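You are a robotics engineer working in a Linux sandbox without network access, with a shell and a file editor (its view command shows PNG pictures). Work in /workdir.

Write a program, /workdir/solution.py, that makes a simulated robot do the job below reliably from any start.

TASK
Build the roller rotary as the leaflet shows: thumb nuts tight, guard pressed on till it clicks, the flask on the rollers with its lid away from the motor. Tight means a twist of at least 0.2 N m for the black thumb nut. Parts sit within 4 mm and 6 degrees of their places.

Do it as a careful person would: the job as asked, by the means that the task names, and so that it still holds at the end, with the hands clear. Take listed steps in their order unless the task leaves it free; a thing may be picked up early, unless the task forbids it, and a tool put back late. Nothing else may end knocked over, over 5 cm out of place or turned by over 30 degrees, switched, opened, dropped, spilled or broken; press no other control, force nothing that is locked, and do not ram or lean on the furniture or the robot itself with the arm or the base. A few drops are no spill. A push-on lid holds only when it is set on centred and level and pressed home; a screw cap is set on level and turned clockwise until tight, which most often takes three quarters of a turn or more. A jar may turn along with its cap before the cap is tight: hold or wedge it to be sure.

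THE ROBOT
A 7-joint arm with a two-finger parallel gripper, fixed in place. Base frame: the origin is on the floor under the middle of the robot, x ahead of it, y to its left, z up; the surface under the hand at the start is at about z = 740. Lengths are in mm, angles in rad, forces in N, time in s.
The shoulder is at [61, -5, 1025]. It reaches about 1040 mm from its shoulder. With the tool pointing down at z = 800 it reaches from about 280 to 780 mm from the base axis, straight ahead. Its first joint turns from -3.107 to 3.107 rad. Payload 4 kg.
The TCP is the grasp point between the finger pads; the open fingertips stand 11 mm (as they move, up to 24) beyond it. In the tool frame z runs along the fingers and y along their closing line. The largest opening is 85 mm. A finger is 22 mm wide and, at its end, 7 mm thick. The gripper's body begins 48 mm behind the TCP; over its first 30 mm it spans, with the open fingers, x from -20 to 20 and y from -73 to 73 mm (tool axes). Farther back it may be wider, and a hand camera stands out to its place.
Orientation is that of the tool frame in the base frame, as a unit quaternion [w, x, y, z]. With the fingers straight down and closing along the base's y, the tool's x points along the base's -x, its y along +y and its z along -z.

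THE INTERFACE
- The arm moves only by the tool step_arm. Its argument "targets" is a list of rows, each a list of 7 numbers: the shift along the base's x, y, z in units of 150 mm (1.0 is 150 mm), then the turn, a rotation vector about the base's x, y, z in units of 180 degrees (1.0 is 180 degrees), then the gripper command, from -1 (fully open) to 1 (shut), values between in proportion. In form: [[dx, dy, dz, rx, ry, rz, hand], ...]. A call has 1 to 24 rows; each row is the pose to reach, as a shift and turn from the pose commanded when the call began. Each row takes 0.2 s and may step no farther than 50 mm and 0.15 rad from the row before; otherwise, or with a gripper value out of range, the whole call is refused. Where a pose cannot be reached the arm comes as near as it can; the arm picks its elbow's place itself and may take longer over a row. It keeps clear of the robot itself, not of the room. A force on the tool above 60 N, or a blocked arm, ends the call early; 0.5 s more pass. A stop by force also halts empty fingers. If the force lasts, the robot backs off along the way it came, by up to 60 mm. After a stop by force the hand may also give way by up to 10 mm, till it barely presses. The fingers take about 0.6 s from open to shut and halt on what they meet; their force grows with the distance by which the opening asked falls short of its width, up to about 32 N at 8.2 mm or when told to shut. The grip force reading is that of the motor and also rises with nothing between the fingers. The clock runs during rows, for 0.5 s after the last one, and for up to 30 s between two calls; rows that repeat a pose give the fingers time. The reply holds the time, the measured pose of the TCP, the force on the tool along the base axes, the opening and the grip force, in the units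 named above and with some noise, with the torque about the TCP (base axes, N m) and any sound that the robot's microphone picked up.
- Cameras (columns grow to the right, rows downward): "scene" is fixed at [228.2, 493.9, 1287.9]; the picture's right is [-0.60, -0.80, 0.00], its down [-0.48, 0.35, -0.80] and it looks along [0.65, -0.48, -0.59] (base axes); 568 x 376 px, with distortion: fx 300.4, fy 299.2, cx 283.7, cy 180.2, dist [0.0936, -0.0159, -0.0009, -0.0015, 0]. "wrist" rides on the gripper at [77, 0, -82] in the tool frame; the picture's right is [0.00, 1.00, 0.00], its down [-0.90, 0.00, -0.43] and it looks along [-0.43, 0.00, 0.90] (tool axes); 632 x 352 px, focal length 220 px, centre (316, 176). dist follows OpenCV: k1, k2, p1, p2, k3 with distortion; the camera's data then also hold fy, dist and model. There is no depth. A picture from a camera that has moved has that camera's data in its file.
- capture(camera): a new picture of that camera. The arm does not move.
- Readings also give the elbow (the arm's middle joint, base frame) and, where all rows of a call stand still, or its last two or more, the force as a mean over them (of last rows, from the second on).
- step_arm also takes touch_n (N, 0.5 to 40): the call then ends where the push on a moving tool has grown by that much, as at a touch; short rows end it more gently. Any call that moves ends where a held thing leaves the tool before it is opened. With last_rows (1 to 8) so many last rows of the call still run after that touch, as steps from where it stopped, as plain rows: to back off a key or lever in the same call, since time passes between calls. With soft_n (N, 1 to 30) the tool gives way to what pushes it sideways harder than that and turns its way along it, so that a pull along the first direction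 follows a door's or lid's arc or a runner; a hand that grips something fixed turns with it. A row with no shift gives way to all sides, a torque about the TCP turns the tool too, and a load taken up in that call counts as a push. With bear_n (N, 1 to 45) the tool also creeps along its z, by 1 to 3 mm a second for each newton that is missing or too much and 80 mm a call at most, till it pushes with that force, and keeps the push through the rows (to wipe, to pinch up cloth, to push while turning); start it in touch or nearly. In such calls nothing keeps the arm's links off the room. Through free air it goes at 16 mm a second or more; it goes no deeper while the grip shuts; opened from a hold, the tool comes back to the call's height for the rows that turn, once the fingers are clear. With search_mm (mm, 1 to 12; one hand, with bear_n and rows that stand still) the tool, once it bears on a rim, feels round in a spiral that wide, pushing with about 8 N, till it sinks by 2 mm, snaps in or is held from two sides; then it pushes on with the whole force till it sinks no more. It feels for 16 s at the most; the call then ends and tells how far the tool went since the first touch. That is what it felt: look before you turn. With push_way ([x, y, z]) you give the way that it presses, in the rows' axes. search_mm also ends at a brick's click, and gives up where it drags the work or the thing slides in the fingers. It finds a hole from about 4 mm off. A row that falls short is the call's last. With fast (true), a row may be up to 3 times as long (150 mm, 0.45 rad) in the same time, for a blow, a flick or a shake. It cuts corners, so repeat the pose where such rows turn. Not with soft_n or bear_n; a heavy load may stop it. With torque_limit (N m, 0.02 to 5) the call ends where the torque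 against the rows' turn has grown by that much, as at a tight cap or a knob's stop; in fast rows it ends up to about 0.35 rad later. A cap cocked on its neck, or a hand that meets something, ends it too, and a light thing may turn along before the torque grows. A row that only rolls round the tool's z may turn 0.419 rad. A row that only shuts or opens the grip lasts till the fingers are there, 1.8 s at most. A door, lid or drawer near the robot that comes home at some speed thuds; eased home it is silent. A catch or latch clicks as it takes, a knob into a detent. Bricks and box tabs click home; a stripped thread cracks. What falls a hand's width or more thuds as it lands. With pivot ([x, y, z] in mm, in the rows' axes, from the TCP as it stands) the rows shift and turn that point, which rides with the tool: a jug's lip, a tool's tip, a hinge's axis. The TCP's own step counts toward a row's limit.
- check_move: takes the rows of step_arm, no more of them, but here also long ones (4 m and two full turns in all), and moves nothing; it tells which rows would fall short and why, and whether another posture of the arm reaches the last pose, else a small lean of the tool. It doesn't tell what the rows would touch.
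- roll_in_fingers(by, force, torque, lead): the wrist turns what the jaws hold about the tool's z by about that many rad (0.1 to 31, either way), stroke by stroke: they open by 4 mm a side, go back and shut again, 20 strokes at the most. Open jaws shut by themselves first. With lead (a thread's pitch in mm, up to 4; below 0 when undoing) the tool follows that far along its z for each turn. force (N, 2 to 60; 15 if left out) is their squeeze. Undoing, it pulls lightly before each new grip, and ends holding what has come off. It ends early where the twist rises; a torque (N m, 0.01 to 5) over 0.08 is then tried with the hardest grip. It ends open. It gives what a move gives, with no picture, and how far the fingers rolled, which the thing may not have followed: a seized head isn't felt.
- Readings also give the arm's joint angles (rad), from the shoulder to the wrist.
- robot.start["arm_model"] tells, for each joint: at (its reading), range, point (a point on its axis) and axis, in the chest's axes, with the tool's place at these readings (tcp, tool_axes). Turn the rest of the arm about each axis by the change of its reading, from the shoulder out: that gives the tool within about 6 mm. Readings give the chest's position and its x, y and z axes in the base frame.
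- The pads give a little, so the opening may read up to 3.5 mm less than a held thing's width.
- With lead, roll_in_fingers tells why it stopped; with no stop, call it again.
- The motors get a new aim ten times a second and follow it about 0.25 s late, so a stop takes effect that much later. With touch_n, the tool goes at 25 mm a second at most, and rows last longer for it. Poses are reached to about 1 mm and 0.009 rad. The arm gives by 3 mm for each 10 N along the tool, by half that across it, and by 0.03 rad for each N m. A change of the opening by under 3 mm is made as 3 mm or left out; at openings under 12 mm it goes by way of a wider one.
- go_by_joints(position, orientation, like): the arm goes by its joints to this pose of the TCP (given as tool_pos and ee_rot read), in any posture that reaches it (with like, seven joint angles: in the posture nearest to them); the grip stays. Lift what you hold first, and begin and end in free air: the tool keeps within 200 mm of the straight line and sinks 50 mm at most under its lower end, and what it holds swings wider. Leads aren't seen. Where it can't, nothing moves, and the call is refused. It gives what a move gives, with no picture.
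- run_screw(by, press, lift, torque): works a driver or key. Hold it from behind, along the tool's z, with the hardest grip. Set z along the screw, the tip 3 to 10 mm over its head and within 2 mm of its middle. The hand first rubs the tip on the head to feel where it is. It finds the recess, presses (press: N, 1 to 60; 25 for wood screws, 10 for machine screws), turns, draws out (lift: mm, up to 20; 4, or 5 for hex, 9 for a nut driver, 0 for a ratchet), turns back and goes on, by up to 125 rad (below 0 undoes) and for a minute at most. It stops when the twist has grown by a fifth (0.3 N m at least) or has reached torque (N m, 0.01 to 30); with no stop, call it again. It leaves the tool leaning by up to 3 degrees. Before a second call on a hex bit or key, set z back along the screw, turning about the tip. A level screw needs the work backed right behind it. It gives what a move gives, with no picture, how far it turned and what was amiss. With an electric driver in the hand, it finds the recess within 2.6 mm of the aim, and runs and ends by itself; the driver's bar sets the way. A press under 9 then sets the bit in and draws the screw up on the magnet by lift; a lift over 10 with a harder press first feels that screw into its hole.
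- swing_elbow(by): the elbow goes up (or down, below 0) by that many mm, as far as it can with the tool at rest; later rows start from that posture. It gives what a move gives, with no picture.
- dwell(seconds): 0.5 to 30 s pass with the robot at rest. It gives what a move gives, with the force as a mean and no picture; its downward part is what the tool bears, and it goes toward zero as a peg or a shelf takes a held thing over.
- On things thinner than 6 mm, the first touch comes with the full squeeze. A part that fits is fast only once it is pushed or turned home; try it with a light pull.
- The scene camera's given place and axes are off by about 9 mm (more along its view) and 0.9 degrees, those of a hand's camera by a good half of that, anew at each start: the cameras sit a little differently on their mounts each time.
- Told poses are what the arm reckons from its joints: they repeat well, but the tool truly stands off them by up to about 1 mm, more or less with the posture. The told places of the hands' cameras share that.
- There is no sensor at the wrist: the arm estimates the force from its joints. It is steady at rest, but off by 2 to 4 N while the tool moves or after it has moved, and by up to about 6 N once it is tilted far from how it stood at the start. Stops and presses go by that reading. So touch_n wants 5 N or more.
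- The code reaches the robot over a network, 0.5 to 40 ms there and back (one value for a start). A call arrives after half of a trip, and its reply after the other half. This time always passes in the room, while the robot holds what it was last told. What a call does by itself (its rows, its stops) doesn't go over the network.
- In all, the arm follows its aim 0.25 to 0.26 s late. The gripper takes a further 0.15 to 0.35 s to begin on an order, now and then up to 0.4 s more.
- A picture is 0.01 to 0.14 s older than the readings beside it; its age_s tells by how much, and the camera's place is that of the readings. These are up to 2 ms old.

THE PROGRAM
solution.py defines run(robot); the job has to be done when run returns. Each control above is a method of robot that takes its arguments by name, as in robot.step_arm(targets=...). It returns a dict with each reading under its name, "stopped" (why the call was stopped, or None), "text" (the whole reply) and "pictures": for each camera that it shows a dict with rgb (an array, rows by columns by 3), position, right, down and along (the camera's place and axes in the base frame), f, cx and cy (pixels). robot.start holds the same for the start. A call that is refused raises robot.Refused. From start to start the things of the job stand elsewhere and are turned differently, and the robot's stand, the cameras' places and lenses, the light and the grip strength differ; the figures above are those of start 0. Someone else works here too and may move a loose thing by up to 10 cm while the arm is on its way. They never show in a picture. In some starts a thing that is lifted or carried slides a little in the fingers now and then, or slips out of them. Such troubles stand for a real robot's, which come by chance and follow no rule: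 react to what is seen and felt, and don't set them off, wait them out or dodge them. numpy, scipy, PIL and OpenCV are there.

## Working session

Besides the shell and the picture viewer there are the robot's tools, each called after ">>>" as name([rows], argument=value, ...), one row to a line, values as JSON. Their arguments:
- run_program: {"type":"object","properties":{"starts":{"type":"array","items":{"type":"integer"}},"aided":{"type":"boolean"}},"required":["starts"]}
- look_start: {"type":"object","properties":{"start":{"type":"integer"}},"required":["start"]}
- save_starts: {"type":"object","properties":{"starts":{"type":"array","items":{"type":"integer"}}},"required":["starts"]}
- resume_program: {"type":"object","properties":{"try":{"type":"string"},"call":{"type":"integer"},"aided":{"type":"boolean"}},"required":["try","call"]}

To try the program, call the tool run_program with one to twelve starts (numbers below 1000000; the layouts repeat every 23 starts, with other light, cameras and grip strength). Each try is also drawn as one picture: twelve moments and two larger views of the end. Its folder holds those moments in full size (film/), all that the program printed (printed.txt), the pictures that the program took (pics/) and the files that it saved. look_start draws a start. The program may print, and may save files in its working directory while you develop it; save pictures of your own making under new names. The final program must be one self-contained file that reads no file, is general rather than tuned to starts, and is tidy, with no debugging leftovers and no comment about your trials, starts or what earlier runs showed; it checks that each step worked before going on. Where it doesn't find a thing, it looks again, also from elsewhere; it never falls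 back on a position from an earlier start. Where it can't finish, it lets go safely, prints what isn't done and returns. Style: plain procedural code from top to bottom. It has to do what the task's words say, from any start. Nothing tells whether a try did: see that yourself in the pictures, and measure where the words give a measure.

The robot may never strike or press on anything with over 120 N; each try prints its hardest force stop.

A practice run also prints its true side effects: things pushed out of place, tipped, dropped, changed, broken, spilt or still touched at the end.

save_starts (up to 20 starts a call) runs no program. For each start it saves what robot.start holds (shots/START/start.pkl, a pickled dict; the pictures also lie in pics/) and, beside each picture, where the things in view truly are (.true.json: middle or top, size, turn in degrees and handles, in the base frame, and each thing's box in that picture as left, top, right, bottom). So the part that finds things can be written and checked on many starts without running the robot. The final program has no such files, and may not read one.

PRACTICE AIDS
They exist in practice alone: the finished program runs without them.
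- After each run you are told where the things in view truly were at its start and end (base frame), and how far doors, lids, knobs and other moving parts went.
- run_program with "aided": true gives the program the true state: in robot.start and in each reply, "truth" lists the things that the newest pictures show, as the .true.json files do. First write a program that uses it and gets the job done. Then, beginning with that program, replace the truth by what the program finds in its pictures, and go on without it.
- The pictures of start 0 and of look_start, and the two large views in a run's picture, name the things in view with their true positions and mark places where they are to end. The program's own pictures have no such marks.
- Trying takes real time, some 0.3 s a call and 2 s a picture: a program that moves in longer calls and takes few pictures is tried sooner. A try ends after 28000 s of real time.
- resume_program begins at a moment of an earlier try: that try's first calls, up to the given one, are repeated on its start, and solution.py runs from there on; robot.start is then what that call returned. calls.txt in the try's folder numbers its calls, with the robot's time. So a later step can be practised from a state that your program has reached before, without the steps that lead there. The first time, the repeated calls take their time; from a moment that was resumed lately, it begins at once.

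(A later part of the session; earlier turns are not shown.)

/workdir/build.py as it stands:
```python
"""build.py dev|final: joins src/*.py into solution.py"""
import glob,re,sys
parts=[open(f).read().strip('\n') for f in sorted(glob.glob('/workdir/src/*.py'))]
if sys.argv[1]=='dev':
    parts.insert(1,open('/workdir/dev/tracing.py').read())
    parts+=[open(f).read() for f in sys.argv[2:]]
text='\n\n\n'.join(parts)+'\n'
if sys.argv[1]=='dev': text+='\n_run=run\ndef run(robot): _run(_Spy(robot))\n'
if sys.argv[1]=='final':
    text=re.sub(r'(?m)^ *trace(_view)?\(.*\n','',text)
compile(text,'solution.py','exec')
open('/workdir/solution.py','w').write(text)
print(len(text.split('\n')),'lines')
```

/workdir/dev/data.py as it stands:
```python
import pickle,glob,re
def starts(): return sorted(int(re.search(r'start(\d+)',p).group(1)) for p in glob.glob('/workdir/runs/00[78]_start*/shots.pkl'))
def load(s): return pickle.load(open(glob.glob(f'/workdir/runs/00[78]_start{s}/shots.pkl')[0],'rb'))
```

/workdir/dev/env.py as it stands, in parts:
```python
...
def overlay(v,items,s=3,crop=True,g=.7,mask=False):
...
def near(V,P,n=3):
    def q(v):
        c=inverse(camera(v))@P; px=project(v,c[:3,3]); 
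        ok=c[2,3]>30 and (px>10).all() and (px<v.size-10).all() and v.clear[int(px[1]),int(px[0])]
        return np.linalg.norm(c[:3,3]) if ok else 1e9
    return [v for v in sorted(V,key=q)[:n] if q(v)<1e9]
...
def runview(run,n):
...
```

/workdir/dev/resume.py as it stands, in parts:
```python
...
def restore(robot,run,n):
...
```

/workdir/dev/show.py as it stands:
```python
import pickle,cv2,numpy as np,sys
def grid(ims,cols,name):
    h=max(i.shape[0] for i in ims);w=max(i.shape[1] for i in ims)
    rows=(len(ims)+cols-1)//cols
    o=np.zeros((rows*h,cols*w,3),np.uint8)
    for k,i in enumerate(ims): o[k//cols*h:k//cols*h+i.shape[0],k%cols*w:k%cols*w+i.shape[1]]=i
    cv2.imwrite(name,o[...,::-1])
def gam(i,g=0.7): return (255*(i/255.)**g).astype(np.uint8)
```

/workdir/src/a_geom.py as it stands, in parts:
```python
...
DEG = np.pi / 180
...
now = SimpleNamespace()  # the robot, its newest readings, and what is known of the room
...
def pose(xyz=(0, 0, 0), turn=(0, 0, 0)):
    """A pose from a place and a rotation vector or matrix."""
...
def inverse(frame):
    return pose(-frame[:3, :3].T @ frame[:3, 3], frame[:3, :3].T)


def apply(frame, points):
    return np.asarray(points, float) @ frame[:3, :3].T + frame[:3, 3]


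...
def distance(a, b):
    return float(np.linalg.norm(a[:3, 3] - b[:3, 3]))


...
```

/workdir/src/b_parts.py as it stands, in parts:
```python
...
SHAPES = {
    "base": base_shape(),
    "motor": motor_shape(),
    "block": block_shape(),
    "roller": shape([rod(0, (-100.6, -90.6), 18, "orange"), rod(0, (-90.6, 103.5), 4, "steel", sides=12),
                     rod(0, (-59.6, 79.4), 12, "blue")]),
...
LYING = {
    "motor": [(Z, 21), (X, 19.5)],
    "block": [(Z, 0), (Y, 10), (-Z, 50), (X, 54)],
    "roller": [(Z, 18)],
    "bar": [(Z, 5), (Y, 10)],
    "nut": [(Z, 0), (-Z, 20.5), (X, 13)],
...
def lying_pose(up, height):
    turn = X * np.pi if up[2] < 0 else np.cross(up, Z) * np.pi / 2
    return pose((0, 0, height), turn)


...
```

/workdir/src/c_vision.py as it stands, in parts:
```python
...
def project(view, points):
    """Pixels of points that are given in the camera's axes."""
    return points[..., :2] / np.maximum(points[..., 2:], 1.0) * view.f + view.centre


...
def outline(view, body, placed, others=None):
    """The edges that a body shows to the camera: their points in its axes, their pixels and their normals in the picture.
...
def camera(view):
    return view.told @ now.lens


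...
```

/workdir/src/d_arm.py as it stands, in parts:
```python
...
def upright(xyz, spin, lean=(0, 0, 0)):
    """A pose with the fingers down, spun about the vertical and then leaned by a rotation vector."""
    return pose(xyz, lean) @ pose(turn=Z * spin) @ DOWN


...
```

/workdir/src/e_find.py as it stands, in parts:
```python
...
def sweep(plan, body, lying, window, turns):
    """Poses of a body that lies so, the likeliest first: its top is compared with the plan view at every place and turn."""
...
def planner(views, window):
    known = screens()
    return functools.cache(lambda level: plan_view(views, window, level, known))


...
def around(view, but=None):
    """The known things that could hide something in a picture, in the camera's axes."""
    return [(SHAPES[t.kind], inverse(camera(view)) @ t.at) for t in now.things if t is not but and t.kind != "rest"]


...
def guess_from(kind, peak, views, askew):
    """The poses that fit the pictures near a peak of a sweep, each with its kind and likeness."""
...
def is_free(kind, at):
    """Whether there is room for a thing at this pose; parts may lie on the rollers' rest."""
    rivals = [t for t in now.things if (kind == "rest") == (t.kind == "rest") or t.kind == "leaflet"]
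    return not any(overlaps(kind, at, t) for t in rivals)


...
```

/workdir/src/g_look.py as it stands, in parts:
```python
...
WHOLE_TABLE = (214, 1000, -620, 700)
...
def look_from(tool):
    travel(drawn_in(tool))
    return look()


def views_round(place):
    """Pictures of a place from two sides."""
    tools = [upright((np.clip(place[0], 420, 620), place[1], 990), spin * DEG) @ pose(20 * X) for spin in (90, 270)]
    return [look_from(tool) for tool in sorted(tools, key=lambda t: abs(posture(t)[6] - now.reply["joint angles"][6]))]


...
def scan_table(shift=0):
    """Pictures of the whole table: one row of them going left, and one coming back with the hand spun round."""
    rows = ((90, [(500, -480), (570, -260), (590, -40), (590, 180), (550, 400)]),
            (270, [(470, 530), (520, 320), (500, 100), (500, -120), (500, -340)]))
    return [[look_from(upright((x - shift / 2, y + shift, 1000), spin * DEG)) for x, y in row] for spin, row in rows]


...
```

```bash
cd /workdir && grep -n "follow\|TROUBLE\|route nut" runs/031_start223/log.txt | cut -c1-170 | sed -n 14,50p; grep -n -B1 "follow nut" runs/031_start223/log.txt | grep view | head -8
```

```text
217:[227|242] follow bar [ 0.6  -0.31  0.1 ] [-0.03 -0.02 -0.05] 0.98
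233:[238|253] route nut [504.11 -43.27 739.85] direct [array([-180.  ,   -0.  ,   -0.01]), array([-165.,    0.,   -0.])] 46 46
238:[241|255] follow nut [-0.59  0.39 -0.09] [ 0.  -0.  -0.2] 0.89
242:[244|257] follow nut [ 0.51 -0.41 -0.46] [0.01 0.   0.02] 0.79
275:[473|644] route nut [501.46 129.64 739.62] direct [array([-165.42,    0.01,    0.  ]), array([-165.03,    0.  ,   -0.  ])] 46 46
279:[477|646] follow nut [-0.65 -0.44 -0.08] [ 0.   -0.01 -0.13] 0.84
283:[480|648] follow nut [0. 0. 0.] [0. 0. 0.] 0.00
284:[480|648] TROUBLE the nut is not where it was
295:[494|655] route nut [501.31 129.07 739.33] direct [array([-165.67,    0.01,   -0.01]), array([-165.03,    0.  ,   -0.  ])] 46 46
300:[500|658] follow nut [-0.31 -0.02 -0.07] [ 0.   -0.01 -0.17] 0.83
304:[504|660] follow nut [0. 0. 0.] [0. 0. 0.] 0.00
305:[504|660] TROUBLE the nut is not where it was
316:[517|666] route nut [501.54 129.11 739.02] direct [array([-165.91,    0.02,   -0.02]), array([-165.03,    0.  ,   -0.  ])] 46 46
321:[523|669] follow nut [-0.5   0.06 -0.06] [ 0.01 -0.02 -0.14] 0.84
325:[527|671] follow nut [0. 0. 0.] [0. 0. 0.] 0.00
326:[527|671] TROUBLE the nut is not where it was
337:[540|678] route nut [501.42 129.24 738.85] direct [array([-166.01,    0.02,   -0.04]), array([-165.03,    0.  ,   -0.  ])] 46 46
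342:[547|681] follow nut [-0.58 -0.18 -0.05] [ 0.01 -0.02 -0.17] 0.82
346:[550|683] follow nut [0. 0. 0.] [0. 0. 0.] 0.00
347:[550|683] TROUBLE the nut is not where it was
358:[563|690] route nut [501.55 129.24 738.69] direct [array([-166.55,    0.03,   -0.05]), array([-165.03,    0.  ,   -0.  ])] 46 46
363:[570|693] follow nut [-0.74  0.17 -0.06] [ 0.   -0.02 -0.18] 0.84
367:[573|695] follow nut [0. 0. 0.] [0. 0. 0.] 0.00
368:[573|695] TROUBLE the nut is not where it was
379:[586|703] route nut [501.3  129.11 738.43] direct [array([-166.86,    0.03,   -0.07]), array([-165.03,    0.  ,   -0.  ])] 46 46
384:[593|706] follow nut [-0.63 -0.06 -0.02] [ 0.01 -0.02 -0.21] 0.82
388:[596|707] follow nut [0. 0. 0.] [0. 0. 0.] 0.00
389:[596|707] TROUBLE the nut is not where it was
400:[610|714] route nut [501.42 129.02 738.42] direct [array([-167.17,    0.04,   -0.09]), array([-165.03,    0.  ,   -0.  ])] 46 46
405:[616|717] follow nut [-0.4   0.36 -0.07] [ 0.01 -0.02 -0.16] 0.82
409:[619|719] follow nut [0. 0. 0.] [0. 0. 0.] 0.00
410:[619|719] TROUBLE the nut is not where it was
421:[632|726] route nut [501.67 129.15 738.43] direct [array([-167.15,    0.04,   -0.1 ]), array([-165.03,    0.  ,   -0.  ])] 46 46
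426:[639|729] follow nut [-1.12 -0.09 -0.05] [ 0.   -0.02 -0.16] 0.84
430:[642|731] follow nut [0. 0. 0.] [0. 0. 0.] 0.00
431:[642|731] TROUBLE the nut is not where it was
442:[655|738] route nut [501.4  129.1  738.53] direct [array([-167.34,    0.04,   -0.12]), array([-165.03,    0.  ,   -0.  ])] 46 46
237-[241|255] view 42 call 139
241-[244|257] view 43 call 142
278-[477|646] view 46 call 165
282-[480|648] view 47 call 168
299-[500|658] view 50 call 178
303-[504|660] view 51 call 181
320-[523|669] view 54 call 191
324-[527|671] view 55 call 194
```

```bash
cd /workdir && n=$(grep -n "insert guard" runs/031_start222/log.txt | head -1 | cut -d: -f1); tail -n +$((n-4)) runs/031_start222/log.txt | grep -v " send \| travel \| stock " | cut -c1-150 | head -70
```

```text
[1267|1767] held 0.92 [ 0.53  0.13 -0.4 ] [ 0.01  0.29 -0.05]
[1267|1767] base [ 0.53 -0.25 -1.31] -0.16 0.77
[1272|1772] insert guard (0, 0) short -1.77 [0.06 0.36] ('TRUE', [1.4, -1.0, 87.8])
[1275|1777] view 72 call 299
[1275|1777] base [ 0.5  -0.23 -1.87] -0.01 0.65
[1275|1777] seated guard [ 0.12  0.14 -0.58] 0.05 0.99 ('TRUE', [0.4, 0.0, 0.8])
[1282|1785] press 0.71 F[-1, 1, 3] w0.0 j[0.4, 1.1, 0.4, 0.6, -0.4, 1.4, -0.2]  
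[1282|1787] press 0.61 F[-1, 1, 6] w0.0 j[0.4, 1.1, 0.4, 0.6, -0.4, 1.4, -0.2]  
[1283|1789] press 0.51 F[-1, 1, 8] w0.0 j[0.5, 1.1, 0.4, 0.6, -0.4, 1.4, -0.2]  
[1284|1791] press 0.51 F[-2, 0, 10] w0.0 j[0.5, 1.1, 0.4, 0.6, -0.4, 1.4, -0.2]  
[1284|1793] press 0.41 F[-2, 0, 13] w0.0 j[0.4, 1.1, 0.4, 0.6, -0.4, 1.4, -0.2]  
[1285|1796] press 0.41 F[-3, 0, 15] w0.0 j[0.4, 1.1, 0.4, 0.6, -0.4, 1.4, -0.2]  
[1286|1798] press 0.21 F[-3, 0, 17] w0.0 j[0.4, 1.1, 0.4, 0.6, -0.4, 1.4, -0.2]  
[1290|1806] view 73 call 313
[1290|1806] base [-0.13  0.92 -0.49] 0.04 0.74
[1290|1806] seated guard [0.28 0.4  0.34] 0.49 1.00 ('TRUE', [0.4, 0.0, 0.8])
[1290|1806] TROUBLE the guard did not click
[1296|1809] view 74 call 317
[1304|1813] view 75 call 321
[1313|1821] press 0.41 F[-2, 0, 8] w0.0 j[0.4, 1.1, 0.2, 0.6, -0.1, 1.4, -1.9]  
[1314|1824] press 0.51 F[-2, 0, 10] w0.0 j[0.4, 1.1, 0.2, 0.6, -0.1, 1.4, -1.9]  
[1314|1826] press 0.41 F[-2, 0, 13] w0.0 j[0.4, 1.1, 0.2, 0.6, -0.1, 1.4, -1.9]  
[1315|1828] press 0.41 F[-2, 0, 14] w0.0 j[0.4, 1.1, 0.2, 0.6, -0.1, 1.4, -1.9]  
[1318|1835] view 76 call 332
[1318|1835] base [ 0.4   0.42 -0.66] 0.13 0.70
[1318|1835] seated guard [0.5  0.14 1.41] 1.38 0.78 ('TRUE', [0.4, 0.0, 0.8])
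[1318|1835] TROUBLE the guard did not click
[1323|1837] view 77 call 336
[1330|1840] view 78 call 339
[1338|1849] press 0.61 F[-1, 1, 4] w0.0 j[0.2, 1.2, -0.4, 0.6, 0.4, 1.4, 1.1]  
[1338|1851] press 0.71 F[-1, 1, 6] w0.0 j[0.2, 1.2, -0.4, 0.6, 0.4, 1.4, 1.1]  
[1339|1853] press 0.61 F[-1, 0, 8] w0.0 j[0.2, 1.2, -0.4, 0.6, 0.4, 1.4, 1.1]  
[1340|1855] press 0.51 F[-1, 0, 10] w0.0 j[0.2, 1.2, -0.4, 0.6, 0.4, 1.4, 1.1]  
[1341|1857] press 0.51 F[-2, 0, 13] w0.0 j[0.2, 1.2, -0.4, 0.6, 0.4, 1.4, 1.1]  
[1341|1859] press 0.41 F[-4, 0, 15] w0.0 j[0.2, 1.2, -0.4, 0.6, 0.4, 1.4, 1.1]  
[1342|1861] press 0.31 F[-5, -1, 18] w0.0 j[0.2, 1.2, -0.4, 0.6, 0.4, 1.4, 1.1]  
[1343|1864] press 0.31 F[-6, -1, 20] w0.0 j[0.2, 1.2, -0.4, 0.6, 0.4, 1.4, 1.1]  
[1344|1866] press 0.21 F[-7, -2, 22] w0.0 j[0.2, 1.2, -0.4, 0.6, 0.4, 1.4, 1.1]  
[1344|1868] press 0.21 F[-7, -2, 24] w0.0 j[0.2, 1.2, -0.4, 0.6, 0.4, 1.4, 1.1]  
[1345|1870] press 0.11 F[-8, -2, 27] w0.0 j[0.2, 1.2, -0.4, 0.6, 0.4, 1.4, 1.1]  
[1346|1872] press 0.11 F[-9, -3, 29] w0.0 j[0.2, 1.1, -0.4, 0.6, 0.4, 1.4, 1.1]  
[1346|1874] press 0.11 F[-10, -3, 31] w0.0 j[0.2, 1.1, -0.4, 0.6, 0.4, 1.4, 1.1]  
[1347|1876] press 0.01 F[-11, -3, 34] w0.0 j[0.2, 1.1, -0.4, 0.6, 0.4, 1.4, 1.1]  
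[1348|1879] press 0.01 F[-13, -4, 36] w0.0 j[0.2, 1.1, -0.4, 0.6, 0.4, 1.4, 1.1]  
[1349|1881] press -0.09 F[-13, -4, 39] w0.0 j[0.2, 1.1, -0.4, 0.6, 0.4, 1.4, 1.1]  
[1350|1884] press -0.09 F[-14, -4, 41] w0.0 j[0.2, 1.1, -0.4, 0.6, 0.4, 1.4, 1.1]  
[1350|1886] HEARD snap
[1350|1886] press -0.99 F[-17, -6, 42] w0.0 j[0.2, 1.1, -0.4, 0.6, 0.4, 1.4, 1.1]  {'heard': 'snap'}
[1354|1890] view 79 call 363
[1354|1890] base [ 0.63 -0.72 -0.88] 0.10 0.76
[1354|1890] seated guard [ 0.1  -0.03 -0.32] 0.28 0.94 ('TRUE', [0.4, 0.0, -0.2])
[1354|1890] route flask [747.8  349.92 765.93] direct [array([-170.  ,    0.85,   -4.8 ]), array([-89.99,   5.  ,   0.  ])] 61 74
[1359|1893] view 80 call 366
[1359|1893] follow flask [-2.17 -0.01 -0.28] [ 1.11 -3.29 -0.26] 0.98
[1364|1895] view 81 call 369
[1364|1895] follow flask [-0.89 -0.39  0.24] [-0.17  1.43  0.01] 0.88
[1373|1904] view 82 call 374
[1373|1904] held 0.75 [0.35 0.4  0.  ] [-0.02 -0.    0.47]
[1373|1904] base [-0.26 -0.   -0.22] -0.02 0.69
[1376|1908] insert flask (0, 0) short -0.63 [0.66 0.16] ('TRUE', [0.2, 1.0, 30.3])
[1379|1911] view 83 call 379
[1379|1911] base [ 0.07  0.   -1.31] -0.01 0.87
[1379|1911] seated flask [-0.11  0.76 -2.29] 1.90 0.80 ('TRUE', [-1.8, 1.0, 0.3])
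[1383|1913] view 84 call 382
[1391|1917] view 85 call 386
[1391|1917] base [ 1.22  0.44 -0.47] 0.08 0.82
[1391|1917] seated motor [ 0.75 -0.53 -0.86] 0.77 0.70 ('TRUE', [0.4, 1.0, 0.0])
[1391|1917] seated block [-0.88  0.03  0.07] 0.98 0.61 ('TRUE', [0.4, 1.0, 0.0])
[1391|1917] seated block [ 0.27 -1.57 -1.04] 1.47 0.75 ('TRUE', [0.2, 1.0, 0.0])
[1391|1917] seated roller [-0.64 -0.79  0.92] 0.66 0.65 ('TRUE', [-0.2, 1.0, 0.0])
```

```bash
cd /workdir && grep -n "^\[128[1-8]|\|^\[131[2-6]|" runs/031_start222/log.txt | grep send | cut -c1-420; cat > dev/q.py <<'E'
from env import *
ims=[]
for n in (43,46,47,51):
    v=runview('031_start223',n)
    v=v[0] if isinstance(v,tuple) else v
    t=min((t for t in now.things if t.kind=='nut' and not t.done),key=lambda t:distance(t.at,now.tool))
    P=inverse(camera(v))@t.at
    print(n,now.lens[:3,3],len(outline(v,SHAPES['nut'],P)[0]),len(outline(v,SHAPES['nut'],P,())[0]),len(outline(v,SHAPES['nut'],P,around(v,t))[0]))
    ims.append(overlay(v,[(SHAPES['nut'],t.at)],s=1,crop=False,mask=True))
cv2.imwrite('/workdir/dev/o1.png',np.vstack([np.hstack(ims[:2]),np.hstack(ims[2:])])[...,::-1])
print([(t.kind,t.at[:3,3].round().tolist()) for t in now.things])
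E
cd dev && tail -5 env.py && python q.py
```

```text
493:[1281|1783] send 11 {'touch_n': 6} [0.41 0.54 5.81] [-2.   -2.   -1.59] F[-1, 0, 1] w0.0 j[0.4, 1.1, 0.4, 0.6, -0.4, 1.4, -0.2] stopped in row 11: the force on the tool changed by as much as was asked; the commanded pose now lies on the row's line, as far along as the tool got 
494:[1282|1785] send 1 {} [-0.1  0.   1.9] [-0.01 -2.    0.  ] F[-1, 1, 3] w0.0 j[0.4, 1.1, 0.4, 0.6, -0.4, 1.4, -0.2]  
496:[1282|1787] send 1 {} [0.3 0.2 3.8] [ 1.99 -2.01  0.  ] F[-1, 1, 6] w0.0 j[0.4, 1.1, 0.4, 0.6, -0.4, 1.4, -0.2]  
498:[1283|1789] send 1 {} [0.1 0.3 5.7] [ 1.99 -4.01 -1.99] F[-1, 1, 8] w0.0 j[0.5, 1.1, 0.4, 0.6, -0.4, 1.4, -0.2]  
500:[1284|1791] send 1 {} [0.2 0.5 7.7] [ 3.99 -4.01  0.01] F[-2, 0, 10] w0.0 j[0.5, 1.1, 0.4, 0.6, -0.4, 1.4, -0.2]  
502:[1284|1793] send 1 {} [0.5 0.4 9.6] [ 3.99 -4.01  0.01] F[-2, 0, 13] w0.0 j[0.4, 1.1, 0.4, 0.6, -0.4, 1.4, -0.2]  
504:[1285|1796] send 1 {} [ 1.   0.5 11.6] [ 5.99 -4.02  0.01] F[-3, 0, 15] w0.0 j[0.4, 1.1, 0.4, 0.6, -0.4, 1.4, -0.2]  
506:[1286|1798] send 1 {} [ 1.1  0.9 13.4] [ 5.99 -4.02  0.01] F[-3, 0, 17] w0.0 j[0.4, 1.1, 0.4, 0.6, -0.4, 1.4, -0.2]  
508:[1287|1800] send 1 {} [ 0.9  1.1 15.3] [ 7.98 -6.02  0.01] F[-3, 1, 19] w0.0 j[0.4, 1.1, 0.4, 0.6, -0.4, 1.4, -0.2]  
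509:[1288|1803] send 2 {} [ -0.99  -1.36 -16.29] [-1.99  4.   -3.59] F[-1, 1, -1] w0.0 j[0.4, 1.1, 0.4, 0.6, -0.3, 1.5, -0.2]  
528:[1312|1819] send 11 {'touch_n': 6} [0.8  0.02 5.51] [ 2.83 -0.01  0.83] F[-2, 0, 6] w0.0 j[0.4, 1.1, 0.2, 0.6, -0.1, 1.4, -1.9]  
529:[1313|1821] send 1 {} [0.9  0.02 7.41] [ 4.24 -1.42  0.83] F[-2, 0, 8] w0.0 j[0.4, 1.1, 0.2, 0.6, -0.1, 1.4, -1.9]  
531:[1314|1824] send 1 {} [ 1.5  -0.08  9.51] [ 5.65 -2.84  0.83] F[-2, 0, 10] w0.0 j[0.4, 1.1, 0.2, 0.6, -0.1, 1.4, -1.9]  
533:[1314|1826] send 1 {} [ 1.5  -0.08 11.41] [ 5.65 -5.67  0.83] F[-2, 0, 13] w0.0 j[0.4, 1.1, 0.2, 0.6, -0.1, 1.4, -1.9]  
535:[1315|1828] send 1 {} [ 1.5  -0.08 13.41] [ 5.65 -5.67  0.83] F[-2, 0, 14] w0.0 j[0.4, 1.1, 0.2, 0.6, -0.1, 1.4, -1.9]  
537:[1316|1830] send 1 {} [ 1.4  -0.08 15.31] [ 4.23 -7.08  0.83] F[-4, -1, 17] w0.0 j[0.4, 1.1, 0.2, 0.6, -0.1, 1.4, -1.9]  
        if x[3]: now.held=t; t.at=v.told@inverse(now.mount)@d['hold']
        if t.kind=='base': now.base=t
    now.truth=d.get('truth')
    return v
now.heard=''
43 [-4.88 -5.28  4.8 ] 63 63 63
46 [-4.88 -5.28  4.8 ] 57 57 57
47 [-4.88 -5.28  4.8 ] 63 63 0
51 [-4.88 -5.28  4.8 ] 63 63 0
[('base', [607.0, 110.0, 740.0]), ('leaflet', [883.0, -418.0, 743.0]), ('leaflet', [871.0, 101.0, 742.0]), ('nut', [564.0, 158.0, 812.0]), ('nut', [716.0, 146.0, 739.0]), ('nut', [550.0, -174.0, 740.0]), ('nut', [501.0, 129.0, 739.0]), ('guard', [399.0, -224.0, 751.0]), ('block', [607.0, -7.0, 752.0]), ('bar', [607.0, 158.0, 807.0]), ('block', [607.0, 158.0, 752.0]), ('roller', [628.0, 86.0, 793.0]), ('motor', [607.0, 220.0, 773.0]), ('bar', [607.0, -7.0, 807.0]), ('roller', [586.0, 86.0, 793.0]), ('rest', [611.0, 411.0, 739.0]), ('flask', [447.0, 335.0, 764.0])]
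```

View /workdir/dev/o1.png

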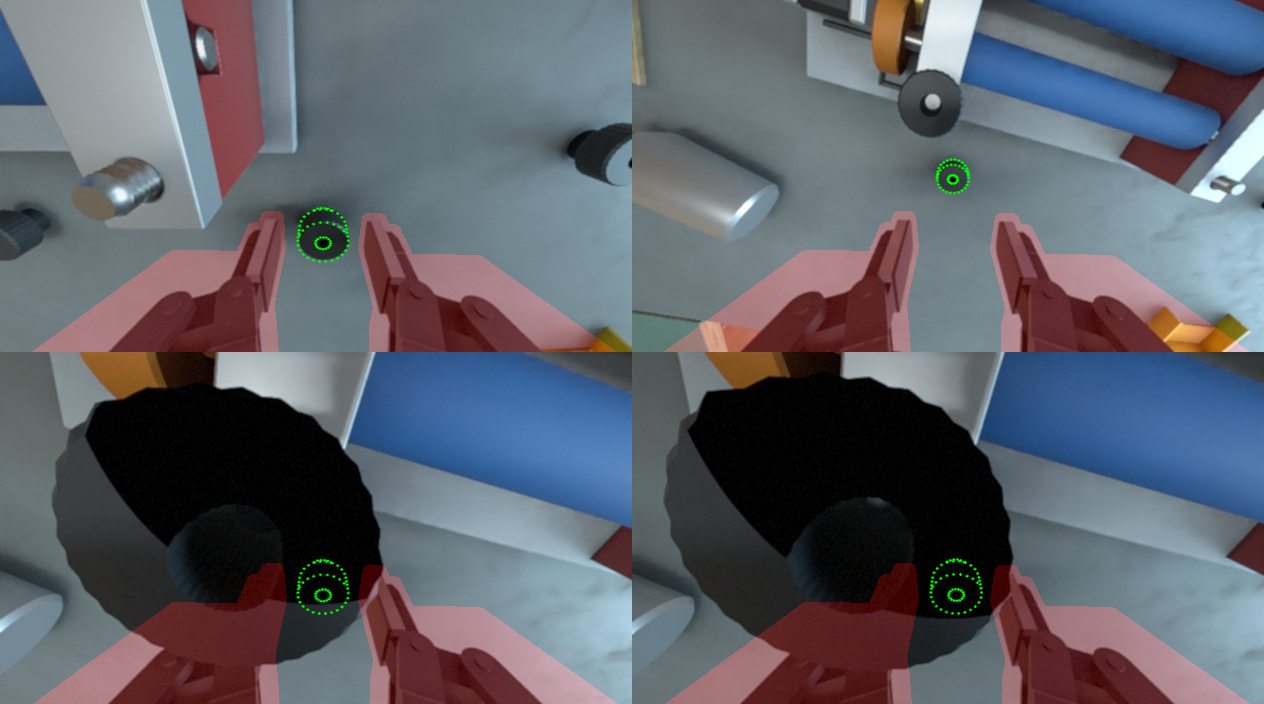

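```bash
cd /workdir && n=$(grep -n "route nut" runs/031_start221/log.txt | head -1 | cut -d: -f1); grep survey runs/031_start221/log.txt | cut -c1-1000;  tail -n +$((n)) runs/031_start221/log.txt | grep -v " send \| travel \| view \| centre\| roll \| base \| press" | sed -E "s/\('(guard|flask|rest)', \[[^]]*\]\),? ?//g; s/array//g; s/  +/ /g" | cut -c1-170 | head -90
```

```text
[79|142] survey [ 1.24  1.92 -4.94] [('base', [707.0, 111.0, 740.0]), ('leaflet', [984.0, -420.0, 740.0]), ('leaflet', [961.0, 198.0, 741.0]), ('nut', [806.0, 251.0, 740.0]), ('nut', [605.0, 85.0, 740.0]), ('nut', [551.0, 266.0, 740.0]), ('guard', [561.0, -120.0, 752.0]), ('nut', [580.0, -39.0, 740.0]), ('block', [555.0, 155.0, 740.0]), ('block', [730.0, -121.0, 740.0]), ('roller', [555.0, 423.0, 764.0]), ('roller', [617.0, 436.0, 762.0]), ('bar', [518.0, -222.0, 746.0]), ('motor', [515.0, -72.0, 761.0]), ('bar', [793.0, -202.0, 745.0]), ('flask', [751.0, 458.0, 767.0]), ('rest', [622.0, 434.0, 739.0])] {}
[432|408] route nut [579.45 -38.92 740.1 ] direct [([150.19, -0. , 0.02]), ([-166.45, 0. , -0. ])] 46 46
[459|418] follow nut [-0.15 -0.04 -0.09] [ 0. -0. 0.08] 0.87
[462|420] follow nut [ 0.34 0.06 -0.14] [ 0. -0.01 -0.04] 0.76
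[469|425] held 0.66 [-0.53 -0.15 0.06] [-0. 0.01 -0. ]
[471|429] insert nut (0, 0) short -0.89 [-0.19 0.15] ('TRUE', [-0.8, -0.8, 24.8])
[476|444] pull 0.00 F[6, 1, -4] w25.9 j[0.5, 0.9, 0.5, 1.1, -0.4, 1.2, -2.2] 
[678|814] seated nut [-0.29 -0.26 -1.11] 0.53 0.76 ('TRUE', [0.1, 0.2, -0.2])
[708|837] stock [('nut', [605.0, 85.0, 740.0]), ('nut', [551.0, 266.0, 740.0]), ] {'nut': 1}
[761|881] stock [('nut', [605.0, 85.0, 740.0]), ('nut', [551.0, 267.0, 740.0]), ] {'nut': 1}
[761|895] route nut [604.83 85. 740.43] direct [([-164.58, 0.02, 0.05]), ([-166.45, 0. , -0. ])] 46 46
[787|906] follow nut [-0.09 -0.6 -0.14] [ 0. -0.01 0.27] 0.82
[791|907] follow nut [ 0.34 0.08 -0.41] [ 0. 0. -0.] 0.85
[796|914] held 0.64 [0.13 0.03 0.1 ] [-0. -0.01 0. ]
[799|918] insert nut (0, 0) short -1.03 [ 0.32 -0.05] ('TRUE', [0.6, 0.2, 23.8])
[804|934] pull 0.00 F[5, -1, -4] w25.2 j[0.3, 1.2, 0.3, 0.4, -0.3, 1.5, -2.3] 
[1006|1302] seated nut [ 0.99 -0.07 -0.93] 0.33 0.84 ('TRUE', [0.6, 0.2, -0.2])
[1037|1325] stock [('nut', [551.0, 266.0, 740.0]), ] {'nut': 1}
[1091|1369] stock [('nut', [551.0, 266.0, 740.0]), ] {'nut': 1}
[1091|1383] route nut [550.81 266.45 740.14] direct [([-149.64, 0.04, 0.01]), ([178.42, 0. , -0. ])] 46 46
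[1117|1393] follow nut [ 0.26 -0.39 -0.2 ] [ 0.01 -0. 0.23] 0.77
[1120|1395] follow nut [-0.16 -0.44 -0.07] [ 0.01 -0.02 -0.03] 0.79
[1126|1400] held 0.80 [ 0.62 -0. 0.09] [ 0. 0. -0.]
[1128|1404] insert nut (0, 0) short -0.42 [-0.14 0.65] ('TRUE', [1.0, -1.0, 24.8])
[1134|1423] pull 0.00 F[4, 2, -4] w25.2 j[0.3, 0.9, 0.7, 1.2, -0.6, 1.2, -2.1] 
[1360|1869] seated nut [-0.55 -0.19 -1.02] 0.58 0.84 ('TRUE', [-0.0, -1.0, -0.2])
[1389|1892] stock [] {'nut': 1}
[1444|1939] stock [] {'nut': 1}
[1444|1953] TROUBLE no loose nut was found
[1496|1985] stock [] {'nut': 1}
[1552|2033] stock [] {'nut': 1}
[1552|2049] TROUBLE no loose nut was found
[1606|2082] stock [] {'nut': 1}
[1660|2127] stock [] {'nut': 1}
[1660|2141] TROUBLE no loose nut was found
[1712|2173] stock [] {'nut': 1}
[1765|2219] stock [] {'nut': 1}
[1765|2233] admit nut [843. 275. 738.] 0.82
[1765|2236] route nut [843.43 275.07 738.22] stage [([-165.07, 5.97, -19.04]), ([ 60. , -17.32, 10. ])] 46 46
[1795|2248] follow nut [-0.87 0.43 0.1 ] [-0. -0. -0.] 0.82
[1798|2250] follow nut [ 0.06 -0.22 0.11] [0.01 0.01 0.01] 0.72
[1802|2257] HEARD thud
[1807|2257] TROUBLE the arm was stopped on its way (stopped in row 24: the held thing left the tool; the commanded pose is now the measured one)
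[1820|2265] stock [] {'nut': 1}
[1852|2288] stock [] {'nut': 1}
[1852|2303] admit nut [613. 368. 735.] 0.72
[1852|2303] route nut [612.91 367.7 735.33] direct [([-59.85, -7.26, -10.69]), ([178.52, 0. , -0. ])] 38 46
[1879|2314] follow nut [ 0.92 -0.79 0.04] [ 0.01 -0. 0.16] 0.66
[1882|2316] follow nut [-0.01 0.72 -0.36] [-0. 0. -0.09] 0.67
[1891|2324] held 0.58 [-0.87 0.04 2.94] [ 0. -0. 0.]
[1893|2327] insert nut (0, 0) short -6.58 [-0. -0.08] ('TRUE', [1.5, -2.9, 31.8])
[1894|2328] TROUBLE the nut does not sit in the fingers as it should
[1918|2344] stock [('nut', [561.0, 121.0, 733.0])] {}
[1918|2344] route nut [560.66 121.38 733.06] direct [([-166.18, 0.01, -0.07]), ([178.54, 0. , -0. ])] 46 46
[1924|2347] follow nut [ 0.55 0.22 -0.19] [-0. 0. -0.02] 0.56
[1928|2349] follow nut [ 0.15 -0. -0.43] [-0.01 0.03 -0.03] 0.72
[1933|2355] held 0.57 [-0.1 -0.07 0.05] [ 0. -0.01 -0. ]
[1935|2358] insert nut (0, 0) short -5.81 [0.52 0.31] ('TRUE', [1.5, -1.9, 31.8])
[1936|2360] held 0.71 [-1.65 -0.01 2.99] [-0. -0.01 -0. ]
[1938|2362] insert nut (0.8, 0) short -6.10 [ 0.21 -0.21] ('TRUE', [0.5, -1.9, 31.8])
[1939|2364] held 0.60 [-0.21 0.26 0.05] [ 0. -0.01 -0. ]
[1941|2366] insert nut (-1.5, 0) short -6.25 [0.12 0.18] ('TRUE', [0.4, 1.1, 35.8])
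[1942|2367] held 0.61 [-0.18 0.01 0.03] [ 0.01 0.01 -0. ]
[1944|2370] insert nut (2.2, 0) short -6.27 [0.01 0.36] ('TRUE', [0.5, -0.9, 34.8])
[1945|2371] held 0.62 [0.17 0.11 0.03] [ 0.01 0. -0. ]
[1948|2373] insert nut (0, 1.5) short -6.11 [0.11 0.53] ('TRUE', [1.4, 3.1, 33.8])
[1948|2375] held 0.61 [-0.03 -0.03 0.07] [ 0.01 -0.01 0. ]
[1951|2377] insert nut (0, -1.5) short -6.17 [0.41 0.4 ] ('TRUE', [2.5, 0.1, 34.8])
[1952|2378] TROUBLE the nut does not go into its seat
[1974|2392] admit nut [555. 121. 761.] 0.68
[1974|2392] stock [('nut', [555.0, 121.0, 761.0])] {}
[1974|2395] route nut [555.36 121.04 760.72] stage [([-75. , 48.29, 12.95]), ([-90., -40., 0.])] 46 46
[1990|2402] follow nut [ 0.43 0.38 -0.02] [ 0. 0. -0.08] 0.89
[1994|2404] follow nut [ 0.46 -0.48 0.22] [ 0. 0. -0.] 0.82
[2002|2412] held 0.62 [-3. -0.01 3.13] [-0. -0. -0.]
[2009|2418] route nut [550.12 128.92 752.44] stage [([-89.89, 45. , 0.08]), ([-90., -45., 0.])] 33 46
[2018|2422] follow nut [2.14 4.4 0.06] [-0.01 -0. -0.13] 0.71
[2021|2424] follow nut [ 0.45 -0.41 -0.08] [-0.03 -0. -0.14] 0.75
[2029|2432] held 0.70 [-0.25 -0.05 0.01] [-0. 0.01 0. ]
[2036|2437] route nut [519.51 118.56 740.62] direct [([-165.24, -0.18, 0.16]), ([178.62, 0. , -0. ])] 46 46
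[2041|2440] follow nut [-0.77 0.49 -0.11] [-0. -0.01 -0.08] 0.79
[2044|2442] follow nut [ 0.18 0.03 -0.35] [ 0.01 -0.01 0.07] 0.88
[2050|2447] held 0.78 [ 0.32 -0.14 0.06] [ 0.01 0.02 -0. ]
[2052|2450] insert nut (0, 0) short 0.21 [0.24 0.2 ] ('TRUE', [2.5, 0.1, 23.8])
[2058|2464] pull 0.00 F[3, 4, -4] w25.9 j[0.2, 1.2, 0.7, 0.6, -0.7, 1.5, -2.2] 
[2259|2796] seated nut [-0.04 -0.5 -1.29] 0.36 0.79 ('TRUE', [0.5, -0.9, -0.2])
[2259|2805] route guard [ 561.33 -120.69 752.24] stage [([160.87, -0.24, -0.06]), ([-120., -0., 0.])] 24 24
[2272|2809] follow guard [ 0.95 0.57 -0.07] [ 0.04 0.2 -0.03] 0.98
[2275|2811] follow guard [-0.07 -0.18 -0.15] [ 0.15 0.29 -0.13] 0.97
[2281|2816] held 0.96 [-0.34 0.24 0.74] [-0.14 0.31 -0.11]
[2288|2828] route guard [ 528.07 -187.13 751.05] stage [([ 59.81, -38.88, 22.47]), ([120. , 38.97, 22.5 ])] 24 24
```

```bash
cd /workdir && cat dev/resume.py; cat dev/x.py; grep -n "view\|stock\|admit" runs/031_start221/log.txt | awk '{ if ($2=="view") {last=$3; if(!f) f=$3} else {print f"-"last, substr($0,1,110); f=""} }' | head -40; tail -3 runs/030_start221/calls.txt
```

```text
import glob
def restore(robot,run,n):
    begin(robot)
    f=lambda n: pickle.load(open(glob.glob(f'/workdir/runs/{run}*/v{n:03d}.pkl')[0],'rb'))
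    now.mounts=[inverse(f(k)['tool'])@f(k)['told'] for k in range(1,12)]; now.mount=now.mounts[0]
    d=f(n); now.lens=d['lens']; now.calibrated=True
    now.things=[SimpleNamespace(kind=k,at=at,done=dn) for k,at,dn,h in d['things']]; now.hold=d['hold']
    for t,x in zip(now.things,d['things']):
        if x[3]: now.held=t; now.width=now.reply['gripper_width']
    now.base=[t for t in now.things if t.kind=='base'][0]; now.grip=1. if now.held else 1-now.reply['gripper_width']/42.5 if now.reply['gripper_width']<85 else -1.
def run(robot):
    t=robot.start['t']; cases={'174':(163,11,'guard'),'165':(129,11,'guard')}
    import re
    for s,(n,si,kind) in cases.items():
        tv=float(re.search(r'\[(\d+)\|\d+\] view %d call'%n,open(f'/workdir/runs/026_start{s}/log.txt').read())[1])
        if abs(tv-t)<3: break
    restore(robot,'026_start'+s,n)
    seat=steps()[si]; seat.part=min([t for t in now.things if t.kind==kind and not t.done],key=lambda t:distance(t.at,now.base.at))
    recover(seat.part,seat); seat.part=None
    do_step(seat)
1-10 32:[38|48] admit leaflet [ 984. -420.  740.] 0.91
-10 33:[38|54] admit leaflet [961. 198. 741.] 0.86
-10 34:[38|101] admit nut [806. 251. 740.] 0.92
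-10 35:[38|101] admit nut [605.  85. 740.] 0.91
-10 36:[38|101] admit nut [551. 266. 740.] 0.90
-10 37:[38|101] admit guard [ 561. -120.  752.] 0.90
-10 38:[38|101] admit nut [580. -39. 740.] 0.84
-10 39:[38|101] admit block [555. 155. 740.] 0.84
-10 40:[38|101] admit block [ 730. -121.  740.] 0.81
-10 41:[38|101] admit roller [555. 423. 764.] 0.78
-10 42:[38|101] admit roller [617. 436. 762.] 0.76
-10 43:[38|101] admit bar [ 518. -222.  746.] 0.76
-10 44:[38|101] admit motor [515. -72. 761.] 0.74
-10 45:[38|101] admit bar [ 793. -202.  745.] 0.71
-10 46:[38|127] admit flask [751. 458. 767.] 0.86
-10 47:[38|127] admit rest [622. 434. 739.] 0.72
11-17 88:[122|166] stock [('nut', [806.0, 251.0, 740.0]), ('nut', [605.0, 85.0, 740.0]), ('nut', [551.0, 266.0, 740.
18-27 122:[155|192] admit motor [785. 286. 760.] 0.73
-27 123:[155|192] stock [('nut', [605.0, 85.0, 740.0]), ('nut', [551.0, 266.0, 740.0]), ('guard', [561.0, -121.0, 
28-31 144:[190|209] admit motor [708. 332. 760.] 0.79
-31 145:[190|209] stock [('nut', [605.0, 84.0, 740.0]), ('nut', [551.0, 266.0, 740.0]), ('guard', [561.0, -121.0, 
32-69 353:[376|346] stock [('nut', [605.0, 85.0, 740.0]), ('nut', [551.0, 266.0, 740.0]), ('guard', [561.0, -121.0, 
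70-79 387:[432|393] stock [('nut', [605.0, 85.0, 740.0]), ('nut', [551.0, 267.0, 740.0]), ('guard', [561.0, -120.0, 
80-93 462:[708|837] stock [('nut', [605.0, 85.0, 740.0]), ('nut', [551.0, 266.0, 740.0]), ('guard', [561.0, -120.0, 
94-103 496:[761|881] stock [('nut', [605.0, 85.0, 740.0]), ('nut', [551.0, 267.0, 740.0]), ('guard', [562.0, -120.0, 
104-117 571:[1037|1325] stock [('nut', [551.0, 266.0, 740.0]), ('guard', [561.0, -121.0, 752.0]), ('flask', [752.0, 45
118-127 605:[1091|1369] stock [('nut', [551.0, 266.0, 740.0]), ('guard', [561.0, -120.0, 752.0]), ('flask', [751.0, 45
128-141 680:[1389|1892] stock [('guard', [562.0, -121.0, 752.0]), ('flask', [752.0, 458.0, 766.0]), ('rest', [622.0, 4
142-151 714:[1444|1939] stock [('guard', [562.0, -120.0, 753.0]), ('flask', [751.0, 458.0, 767.0]), ('rest', [621.0, 4
152-161 749:[1496|1985] stock [('guard', [561.0, -121.0, 752.0]), ('flask', [752.0, 458.0, 767.0]), ('rest', [622.0, 4
162-171 783:[1552|2033] stock [('guard', [561.0, -120.0, 752.0]), ('flask', [751.0, 458.0, 767.0]), ('rest', [621.0, 4
172-181 818:[1606|2082] stock [('guard', [561.0, -121.0, 752.0]), ('flask', [752.0, 458.0, 767.0]), ('rest', [622.0, 4
182-191 852:[1660|2127] stock [('guard', [561.0, -120.0, 752.0]), ('flask', [751.0, 458.0, 767.0]), ('rest', [621.0, 4
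192-201 887:[1712|2173] stock [('guard', [561.0, -121.0, 752.0]), ('flask', [752.0, 458.0, 766.0]), ('rest', [622.0, 4
202-211 921:[1765|2219] stock [('guard', [562.0, -120.0, 753.0]), ('flask', [751.0, 458.0, 767.0]), ('rest', [621.0, 4
-211 922:[1765|2233] admit nut [843. 275. 738.] 0.82
212-215 948:[1820|2265] stock [('guard', [562.0, -120.0, 753.0]), ('flask', [751.0, 458.0, 767.0]), ('rest', [621.0, 4
216-225 982:[1852|2288] stock [('guard', [561.0, -121.0, 752.0]), ('flask', [752.0, 458.0, 766.0]), ('rest', [622.0, 4
-225 983:[1852|2303] admit nut [613. 368. 735.] 0.72
226-231 1021:[1918|2344] stock [('guard', [561.0, -121.0, 752.0]), ('flask', [752.0, 458.0, 766.0]), ('rest', [622.0, 
1112 2428.4 s capture
1113 2437.1 s step_arm
1114 2438.2 s step_arm
```

```bash
cd /workdir/dev && cat > q.py <<'E'
from env import *
import env
ims=[]
for a,b in ((18,27),(132,141),(142,151),(202,211),(216,225)):
    V=[runview('031_start221',n) for n in range(a,b+1)]
    tr={}
    for n in range(a,b+1):
        for x in pickle.load(open(f'/workdir/runs/031_start221/v{n:03d}.pkl','rb'))['truth']:
            if 'nut' in x['name'] and x['centre'][2]<790 and not any(np.hypot(*(t.at[:2,3]-x['centre'][:2]))<10 for t in now.things): tr=x
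    print(a,b,{k:tr.get(k) for k in ('centre','size','yaw','tilt')}, list(tr.keys()) if a==18 else '')
    c=np.array(tr.get('centre',(843,275,750)))
    plan=planner(V,WHOLE_TABLE); body=SHAPES['nut']
    for up,h in LYING['nut']:
        turns=1 if up[2] else 4*int(body.radius/5+3)
        peaks=[p for p in sweep(plan,body,lying_pose(up,h),WHOLE_TABLE,np.arange(turns)*2*np.pi/turns) if is_free('nut',p)]
        d=[np.hypot(*(apply(p,(0,0,10))[:2]-c[:2])) for p in peaks]; k=int(np.argmin(d))
        g=list(guess_from('nut',peaks[k],V,False))
        print('  ',up,'rank',k,'of',len(peaks),'off %.0f'%d[k],[(x[1][:3,3].round(),round(x[2],2)) for x in g],[p[:2,3].round().tolist() for p in peaks[:4]])
    row=[]
    for v in (near(V,pose(c))*3)[:3]:
        px=project(v,apply(inverse(camera(v)),c)); im=cv2.getRectSubPix(gam(v.rgb,.7),(100,60),tuple(map(float,px)))
        row.append(cv2.resize(im,None,fx=3,fy=3,interpolation=cv2.INTER_CUBIC))
    ims.append(np.hstack(row))
cv2.imwrite('o1.png',np.vstack(ims)[...,::-1])
E
python q.py
```

```text
18 27 {'centre': [844.0, 276.0, 750.0], 'size': [26.0, 26.0, 21.0], 'yaw': -105.0, 'tilt': 0} ['name', 'centre', 'size', 'yaw', 'tilt', 'foot_top_z']
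   [0. 0. 1.] rank 13 of 14 off 5 [(array([842., 275., 740.]), 0.61)] [[296.0, -4.0], [803.0, 287.0], [299.0, 107.0], [584.0, 536.0]]
   [-0. -0. -1.] rank 2 of 13 off 5 [(array([837., 275., 760.]), 0.32)] [[290.0, -43.0], [290.0, -1.0], [839.0, 275.0], [752.0, 263.0]]
   [1. 0. 0.] rank 21 of 58 off 4 [(array([852., 269., 753.]), 0.51)] [[293.0, -13.0], [293.0, 8.0], [293.0, 101.0], [293.0, 125.0]]
132 141 {'centre': [844.0, 276.0, 750.0], 'size': [26.0, 26.0, 21.0], 'yaw': -105.0, 'tilt': 0} 
   [0. 0. 1.] rank 0 of 7 off 18 [(array([826., 273., 740.]), 0.2)] [[827.0, 272.0], [296.0, -7.0], [299.0, 107.0], [296.0, -43.0]]
   [-0. -0. -1.] rank 0 of 5 off 5 [(array([837., 275., 760.]), 0.36)] [[839.0, 275.0], [290.0, -1.0], [290.0, -43.0], [752.0, -22.0]]
   [1. 0. 0.] rank 6 of 59 off 3 [(array([855., 275., 753.]), 0.52)] [[293.0, -13.0], [296.0, 8.0], [293.0, -31.0], [293.0, 101.0]]
142 151 {'centre': [844.0, 276.0, 750.0], 'size': [26.0, 26.0, 21.0], 'yaw': -105.0, 'tilt': 0} 
   [0. 0. 1.] rank 0 of 9 off 11 [(array([834., 276., 740.]), 0.35)] [[833.0, 275.0], [299.0, 50.0], [299.0, -52.0], [221.0, -73.0]]
   [-0. -0. -1.] rank 0 of 7 off 5 [(array([837., 276., 761.]), 0.4)] [[839.0, 275.0], [290.0, 44.0], [293.0, -49.0], [752.0, -22.0]]
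   [1. 0. 0.] rank 8 of 47 off 3 [(array([855., 278., 753.]), 0.55)] [[293.0, 41.0], [293.0, 53.0], [293.0, -58.0], [296.0, -40.0]]
202 211 {'centre': [844.0, 276.0, 750.0], 'size': [26.0, 26.0, 21.0], 'yaw': -105.0, 'tilt': 0} 
   [0. 0. 1.] rank 1 of 10 off 11 [(array([835., 275., 740.]), 0.32)] [[737.0, 509.0], [833.0, 275.0], [299.0, 50.0], [221.0, -73.0]]
   [-0. -0. -1.] rank 0 of 4 off 5 [(array([842., 275., 761.]), 0.38)] [[839.0, 275.0], [290.0, 50.0], [293.0, -49.0], [560.0, -163.0]]
   [1. 0. 0.] rank 7 of 51 off 3 [(array([855., 277., 753.]), 0.5)] [[293.0, 41.0], [293.0, 59.0], [293.0, -58.0], [296.0, -43.0]]
216 225 {'centre': [612.0, 369.0, 754.0], 'size': [26.0, 26.0, 21.0], 'yaw': 173.0, 'tilt': 163} 
   [0. 0. 1.] rank 0 of 6 off 5 [(array([609., 370., 739.]), 0.49)] [[608.0, 371.0], [296.0, -7.0], [296.0, -43.0], [299.0, 107.0]]
   [-0. -0. -1.] rank 0 of 5 off 2 [(array([611., 369., 761.]), 0.57)] [[611.0, 368.0], [290.0, -43.0], [290.0, -1.0], [293.0, 104.0]]
   [1. 0. 0.] rank 0 of 61 off 1 [(array([617., 377., 753.]), 0.57)] [[617.0, 377.0], [617.0, 362.0], [599.0, 374.0], [293.0, -13.0]]
```

View /workdir/dev/o1.png

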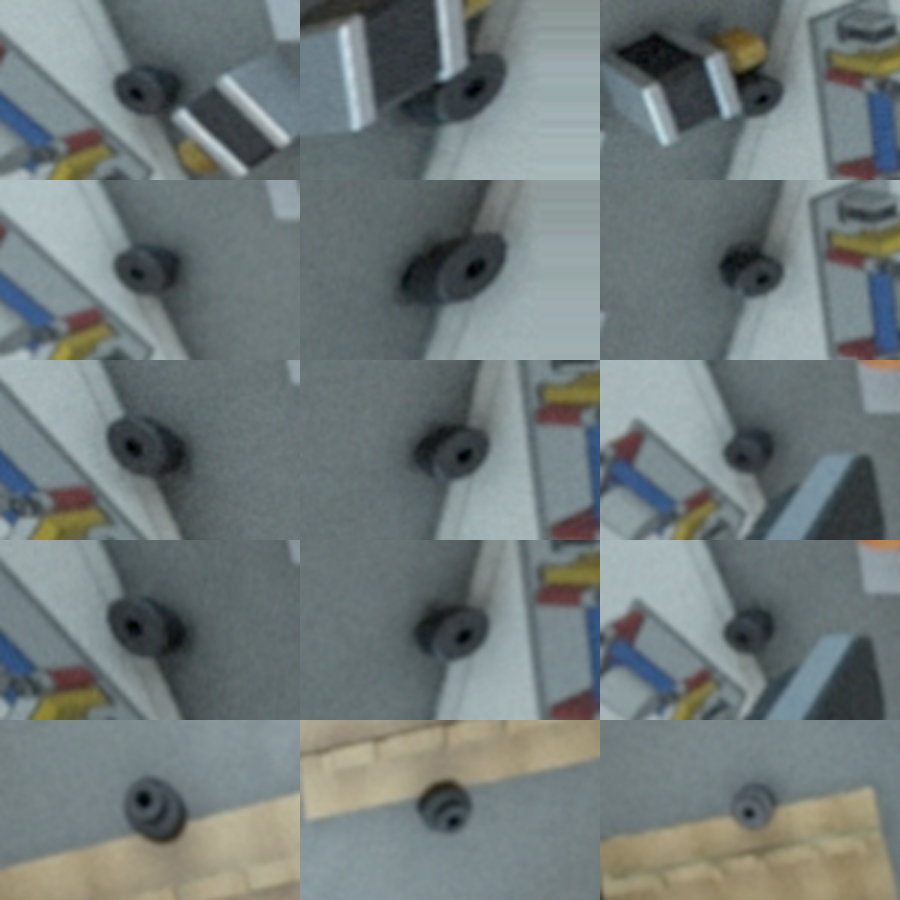

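```bash
cd /workdir && cat > dev/x.py <<'E'
def run(robot):
    restore(robot,'031_start221',141)
    scan_table(60); scan_table(-60)
    views_round((515,203))
    for spin in (90,180,270): look_from(upright((515,203,890),spin*DEG)@pose(10*X))
E
python build.py dev dev/resume.py dev/x.py; ls runs | tr '\n' ' ' | tail -c 900; ls runs/026_start165 | wc -l
```

```text
1686 lines
25 013_start129 013_start130 013_start132 013_start135 013_start136 014_start117 015_start130 016_start130 017_start130 018_start130 019_start130 020_start138 020_start143 020_start146 020_start147 020_start149 020_start150 020_start151 020_start152 020_start154 020_start156 020_start157 020_start160 021_start147 022_start161 022_start164 022_start167 022_start170 022_start173 022_start176 023_start167 024_start161 025_start170 026_start162 026_start165 026_start168 026_start171 026_start174 026_start177 027_start174 028_start165 029_start200 029_start201 029_start202 029_start203 029_start204 029_start205 029_start206 029_start207 029_start208 029_start209 029_start210 029_start211 030_start212 030_start213 030_start214 030_start215 030_start216 030_start217 030_start218 030_start219 030_start220 030_start221 030_start222 030_start223 031_start217 031_start221 031_start222 031_start223 220
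```

>>> resume_program(try="030_start221", call=1114, aided=true)

```text
start 221: the program ran to its end; ended at 2521 s after 57 calls; force stops 0; side effects: none; picture: runs/032_start221/film.png
truly, at the start (base frame, mm): rotary base middle [708.0, 112.0, 780.0], turned -91.0 degrees; drive motor middle [516.0, -60.0, 761.0], turned 90.0 degrees; bearing block middle [556.0, 155.0, 765.0], turned -150.0 degrees; keeper bar middle [796.0, -202.0, 745.0], turned -179.0 degrees; bearing block middle [731.0, -121.0, 765.0], turned -15.0 degrees; keeper bar middle [520.0, -223.0, 745.0], turned -8.0 degrees; blue roller middle [557.0, 423.0, 765.0], turned -78.0 degrees; blue roller middle [617.0, 436.0, 765.0], turned -78.0 degrees; steel flask middle [753.0, 459.0, 767.0], turned 89.0 degrees; black thumb nut middle [552.0, 267.0, 750.0], turned -34.0 degrees; black thumb nut middle [807.0, 252.0, 750.0], turned 154.0 degrees; black thumb nut middle [606.0, 85.0, 750.0], turned 30.0 degrees; black thumb nut middle [581.0, -39.0, 750.0], turned -56.0 degrees; wheel guard middle [594.0, -131.0, 751.0], turned -136.0 degrees
truly, at the end (base frame, mm): rotary base middle [708.0, 112.0, 780.0], turned -91.0 degrees; drive motor middle [710.0, 208.0, 773.0], turned -92.0 degrees; bearing block middle [709.0, 158.0, 777.0], turned 179.0 degrees; keeper bar middle [709.0, 158.0, 807.0], turned 179.0 degrees; bearing block middle [705.0, -6.0, 777.0], turned -2.0 degrees; keeper bar middle [705.0, -6.0, 807.0], turned -1.0 degrees; blue roller middle [729.0, 85.0, 793.0], turned -92.0 degrees; blue roller middle [687.0, 86.0, 793.0], turned -91.0 degrees; steel flask middle [753.0, 459.0, 767.0], turned 89.0 degrees; black thumb nut middle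 [752.0, 157.0, 822.0], turned -79.0 degrees; black thumb nut middle [662.0, -4.0, 822.0], turned 68.0 degrees; black thumb nut middle [666.0, 160.0, 822.0], turned 5.0 degrees; black thumb nut middle [515.0, 203.0, 753.0], turned 102.0 degrees; wheel guard middle [594.0, -131.0, 751.0], turned -136.0 degrees; roller rest middle [623.0, 435.0, 749.0], turned -78.0 degrees; rotary leaflet middle [961.0, 198.0, 873.0], turned -84.0 degrees
truly, parts that move: brown gift box left lid wing turns from 90 (shut) to 0 (open) degrees: 0 at the start, 0 to 0 on the way, 0 at the end; brown gift box lid flap turns from 90 (shut) to 0 (open) degrees: 0 at the start, 0 to 0 on the way, 0 at the end; brown gift box left back ear turns from 90 (shut) to 0 (open) degrees: 0 at the start, 0 to 0 on the way, 0 at the end
```

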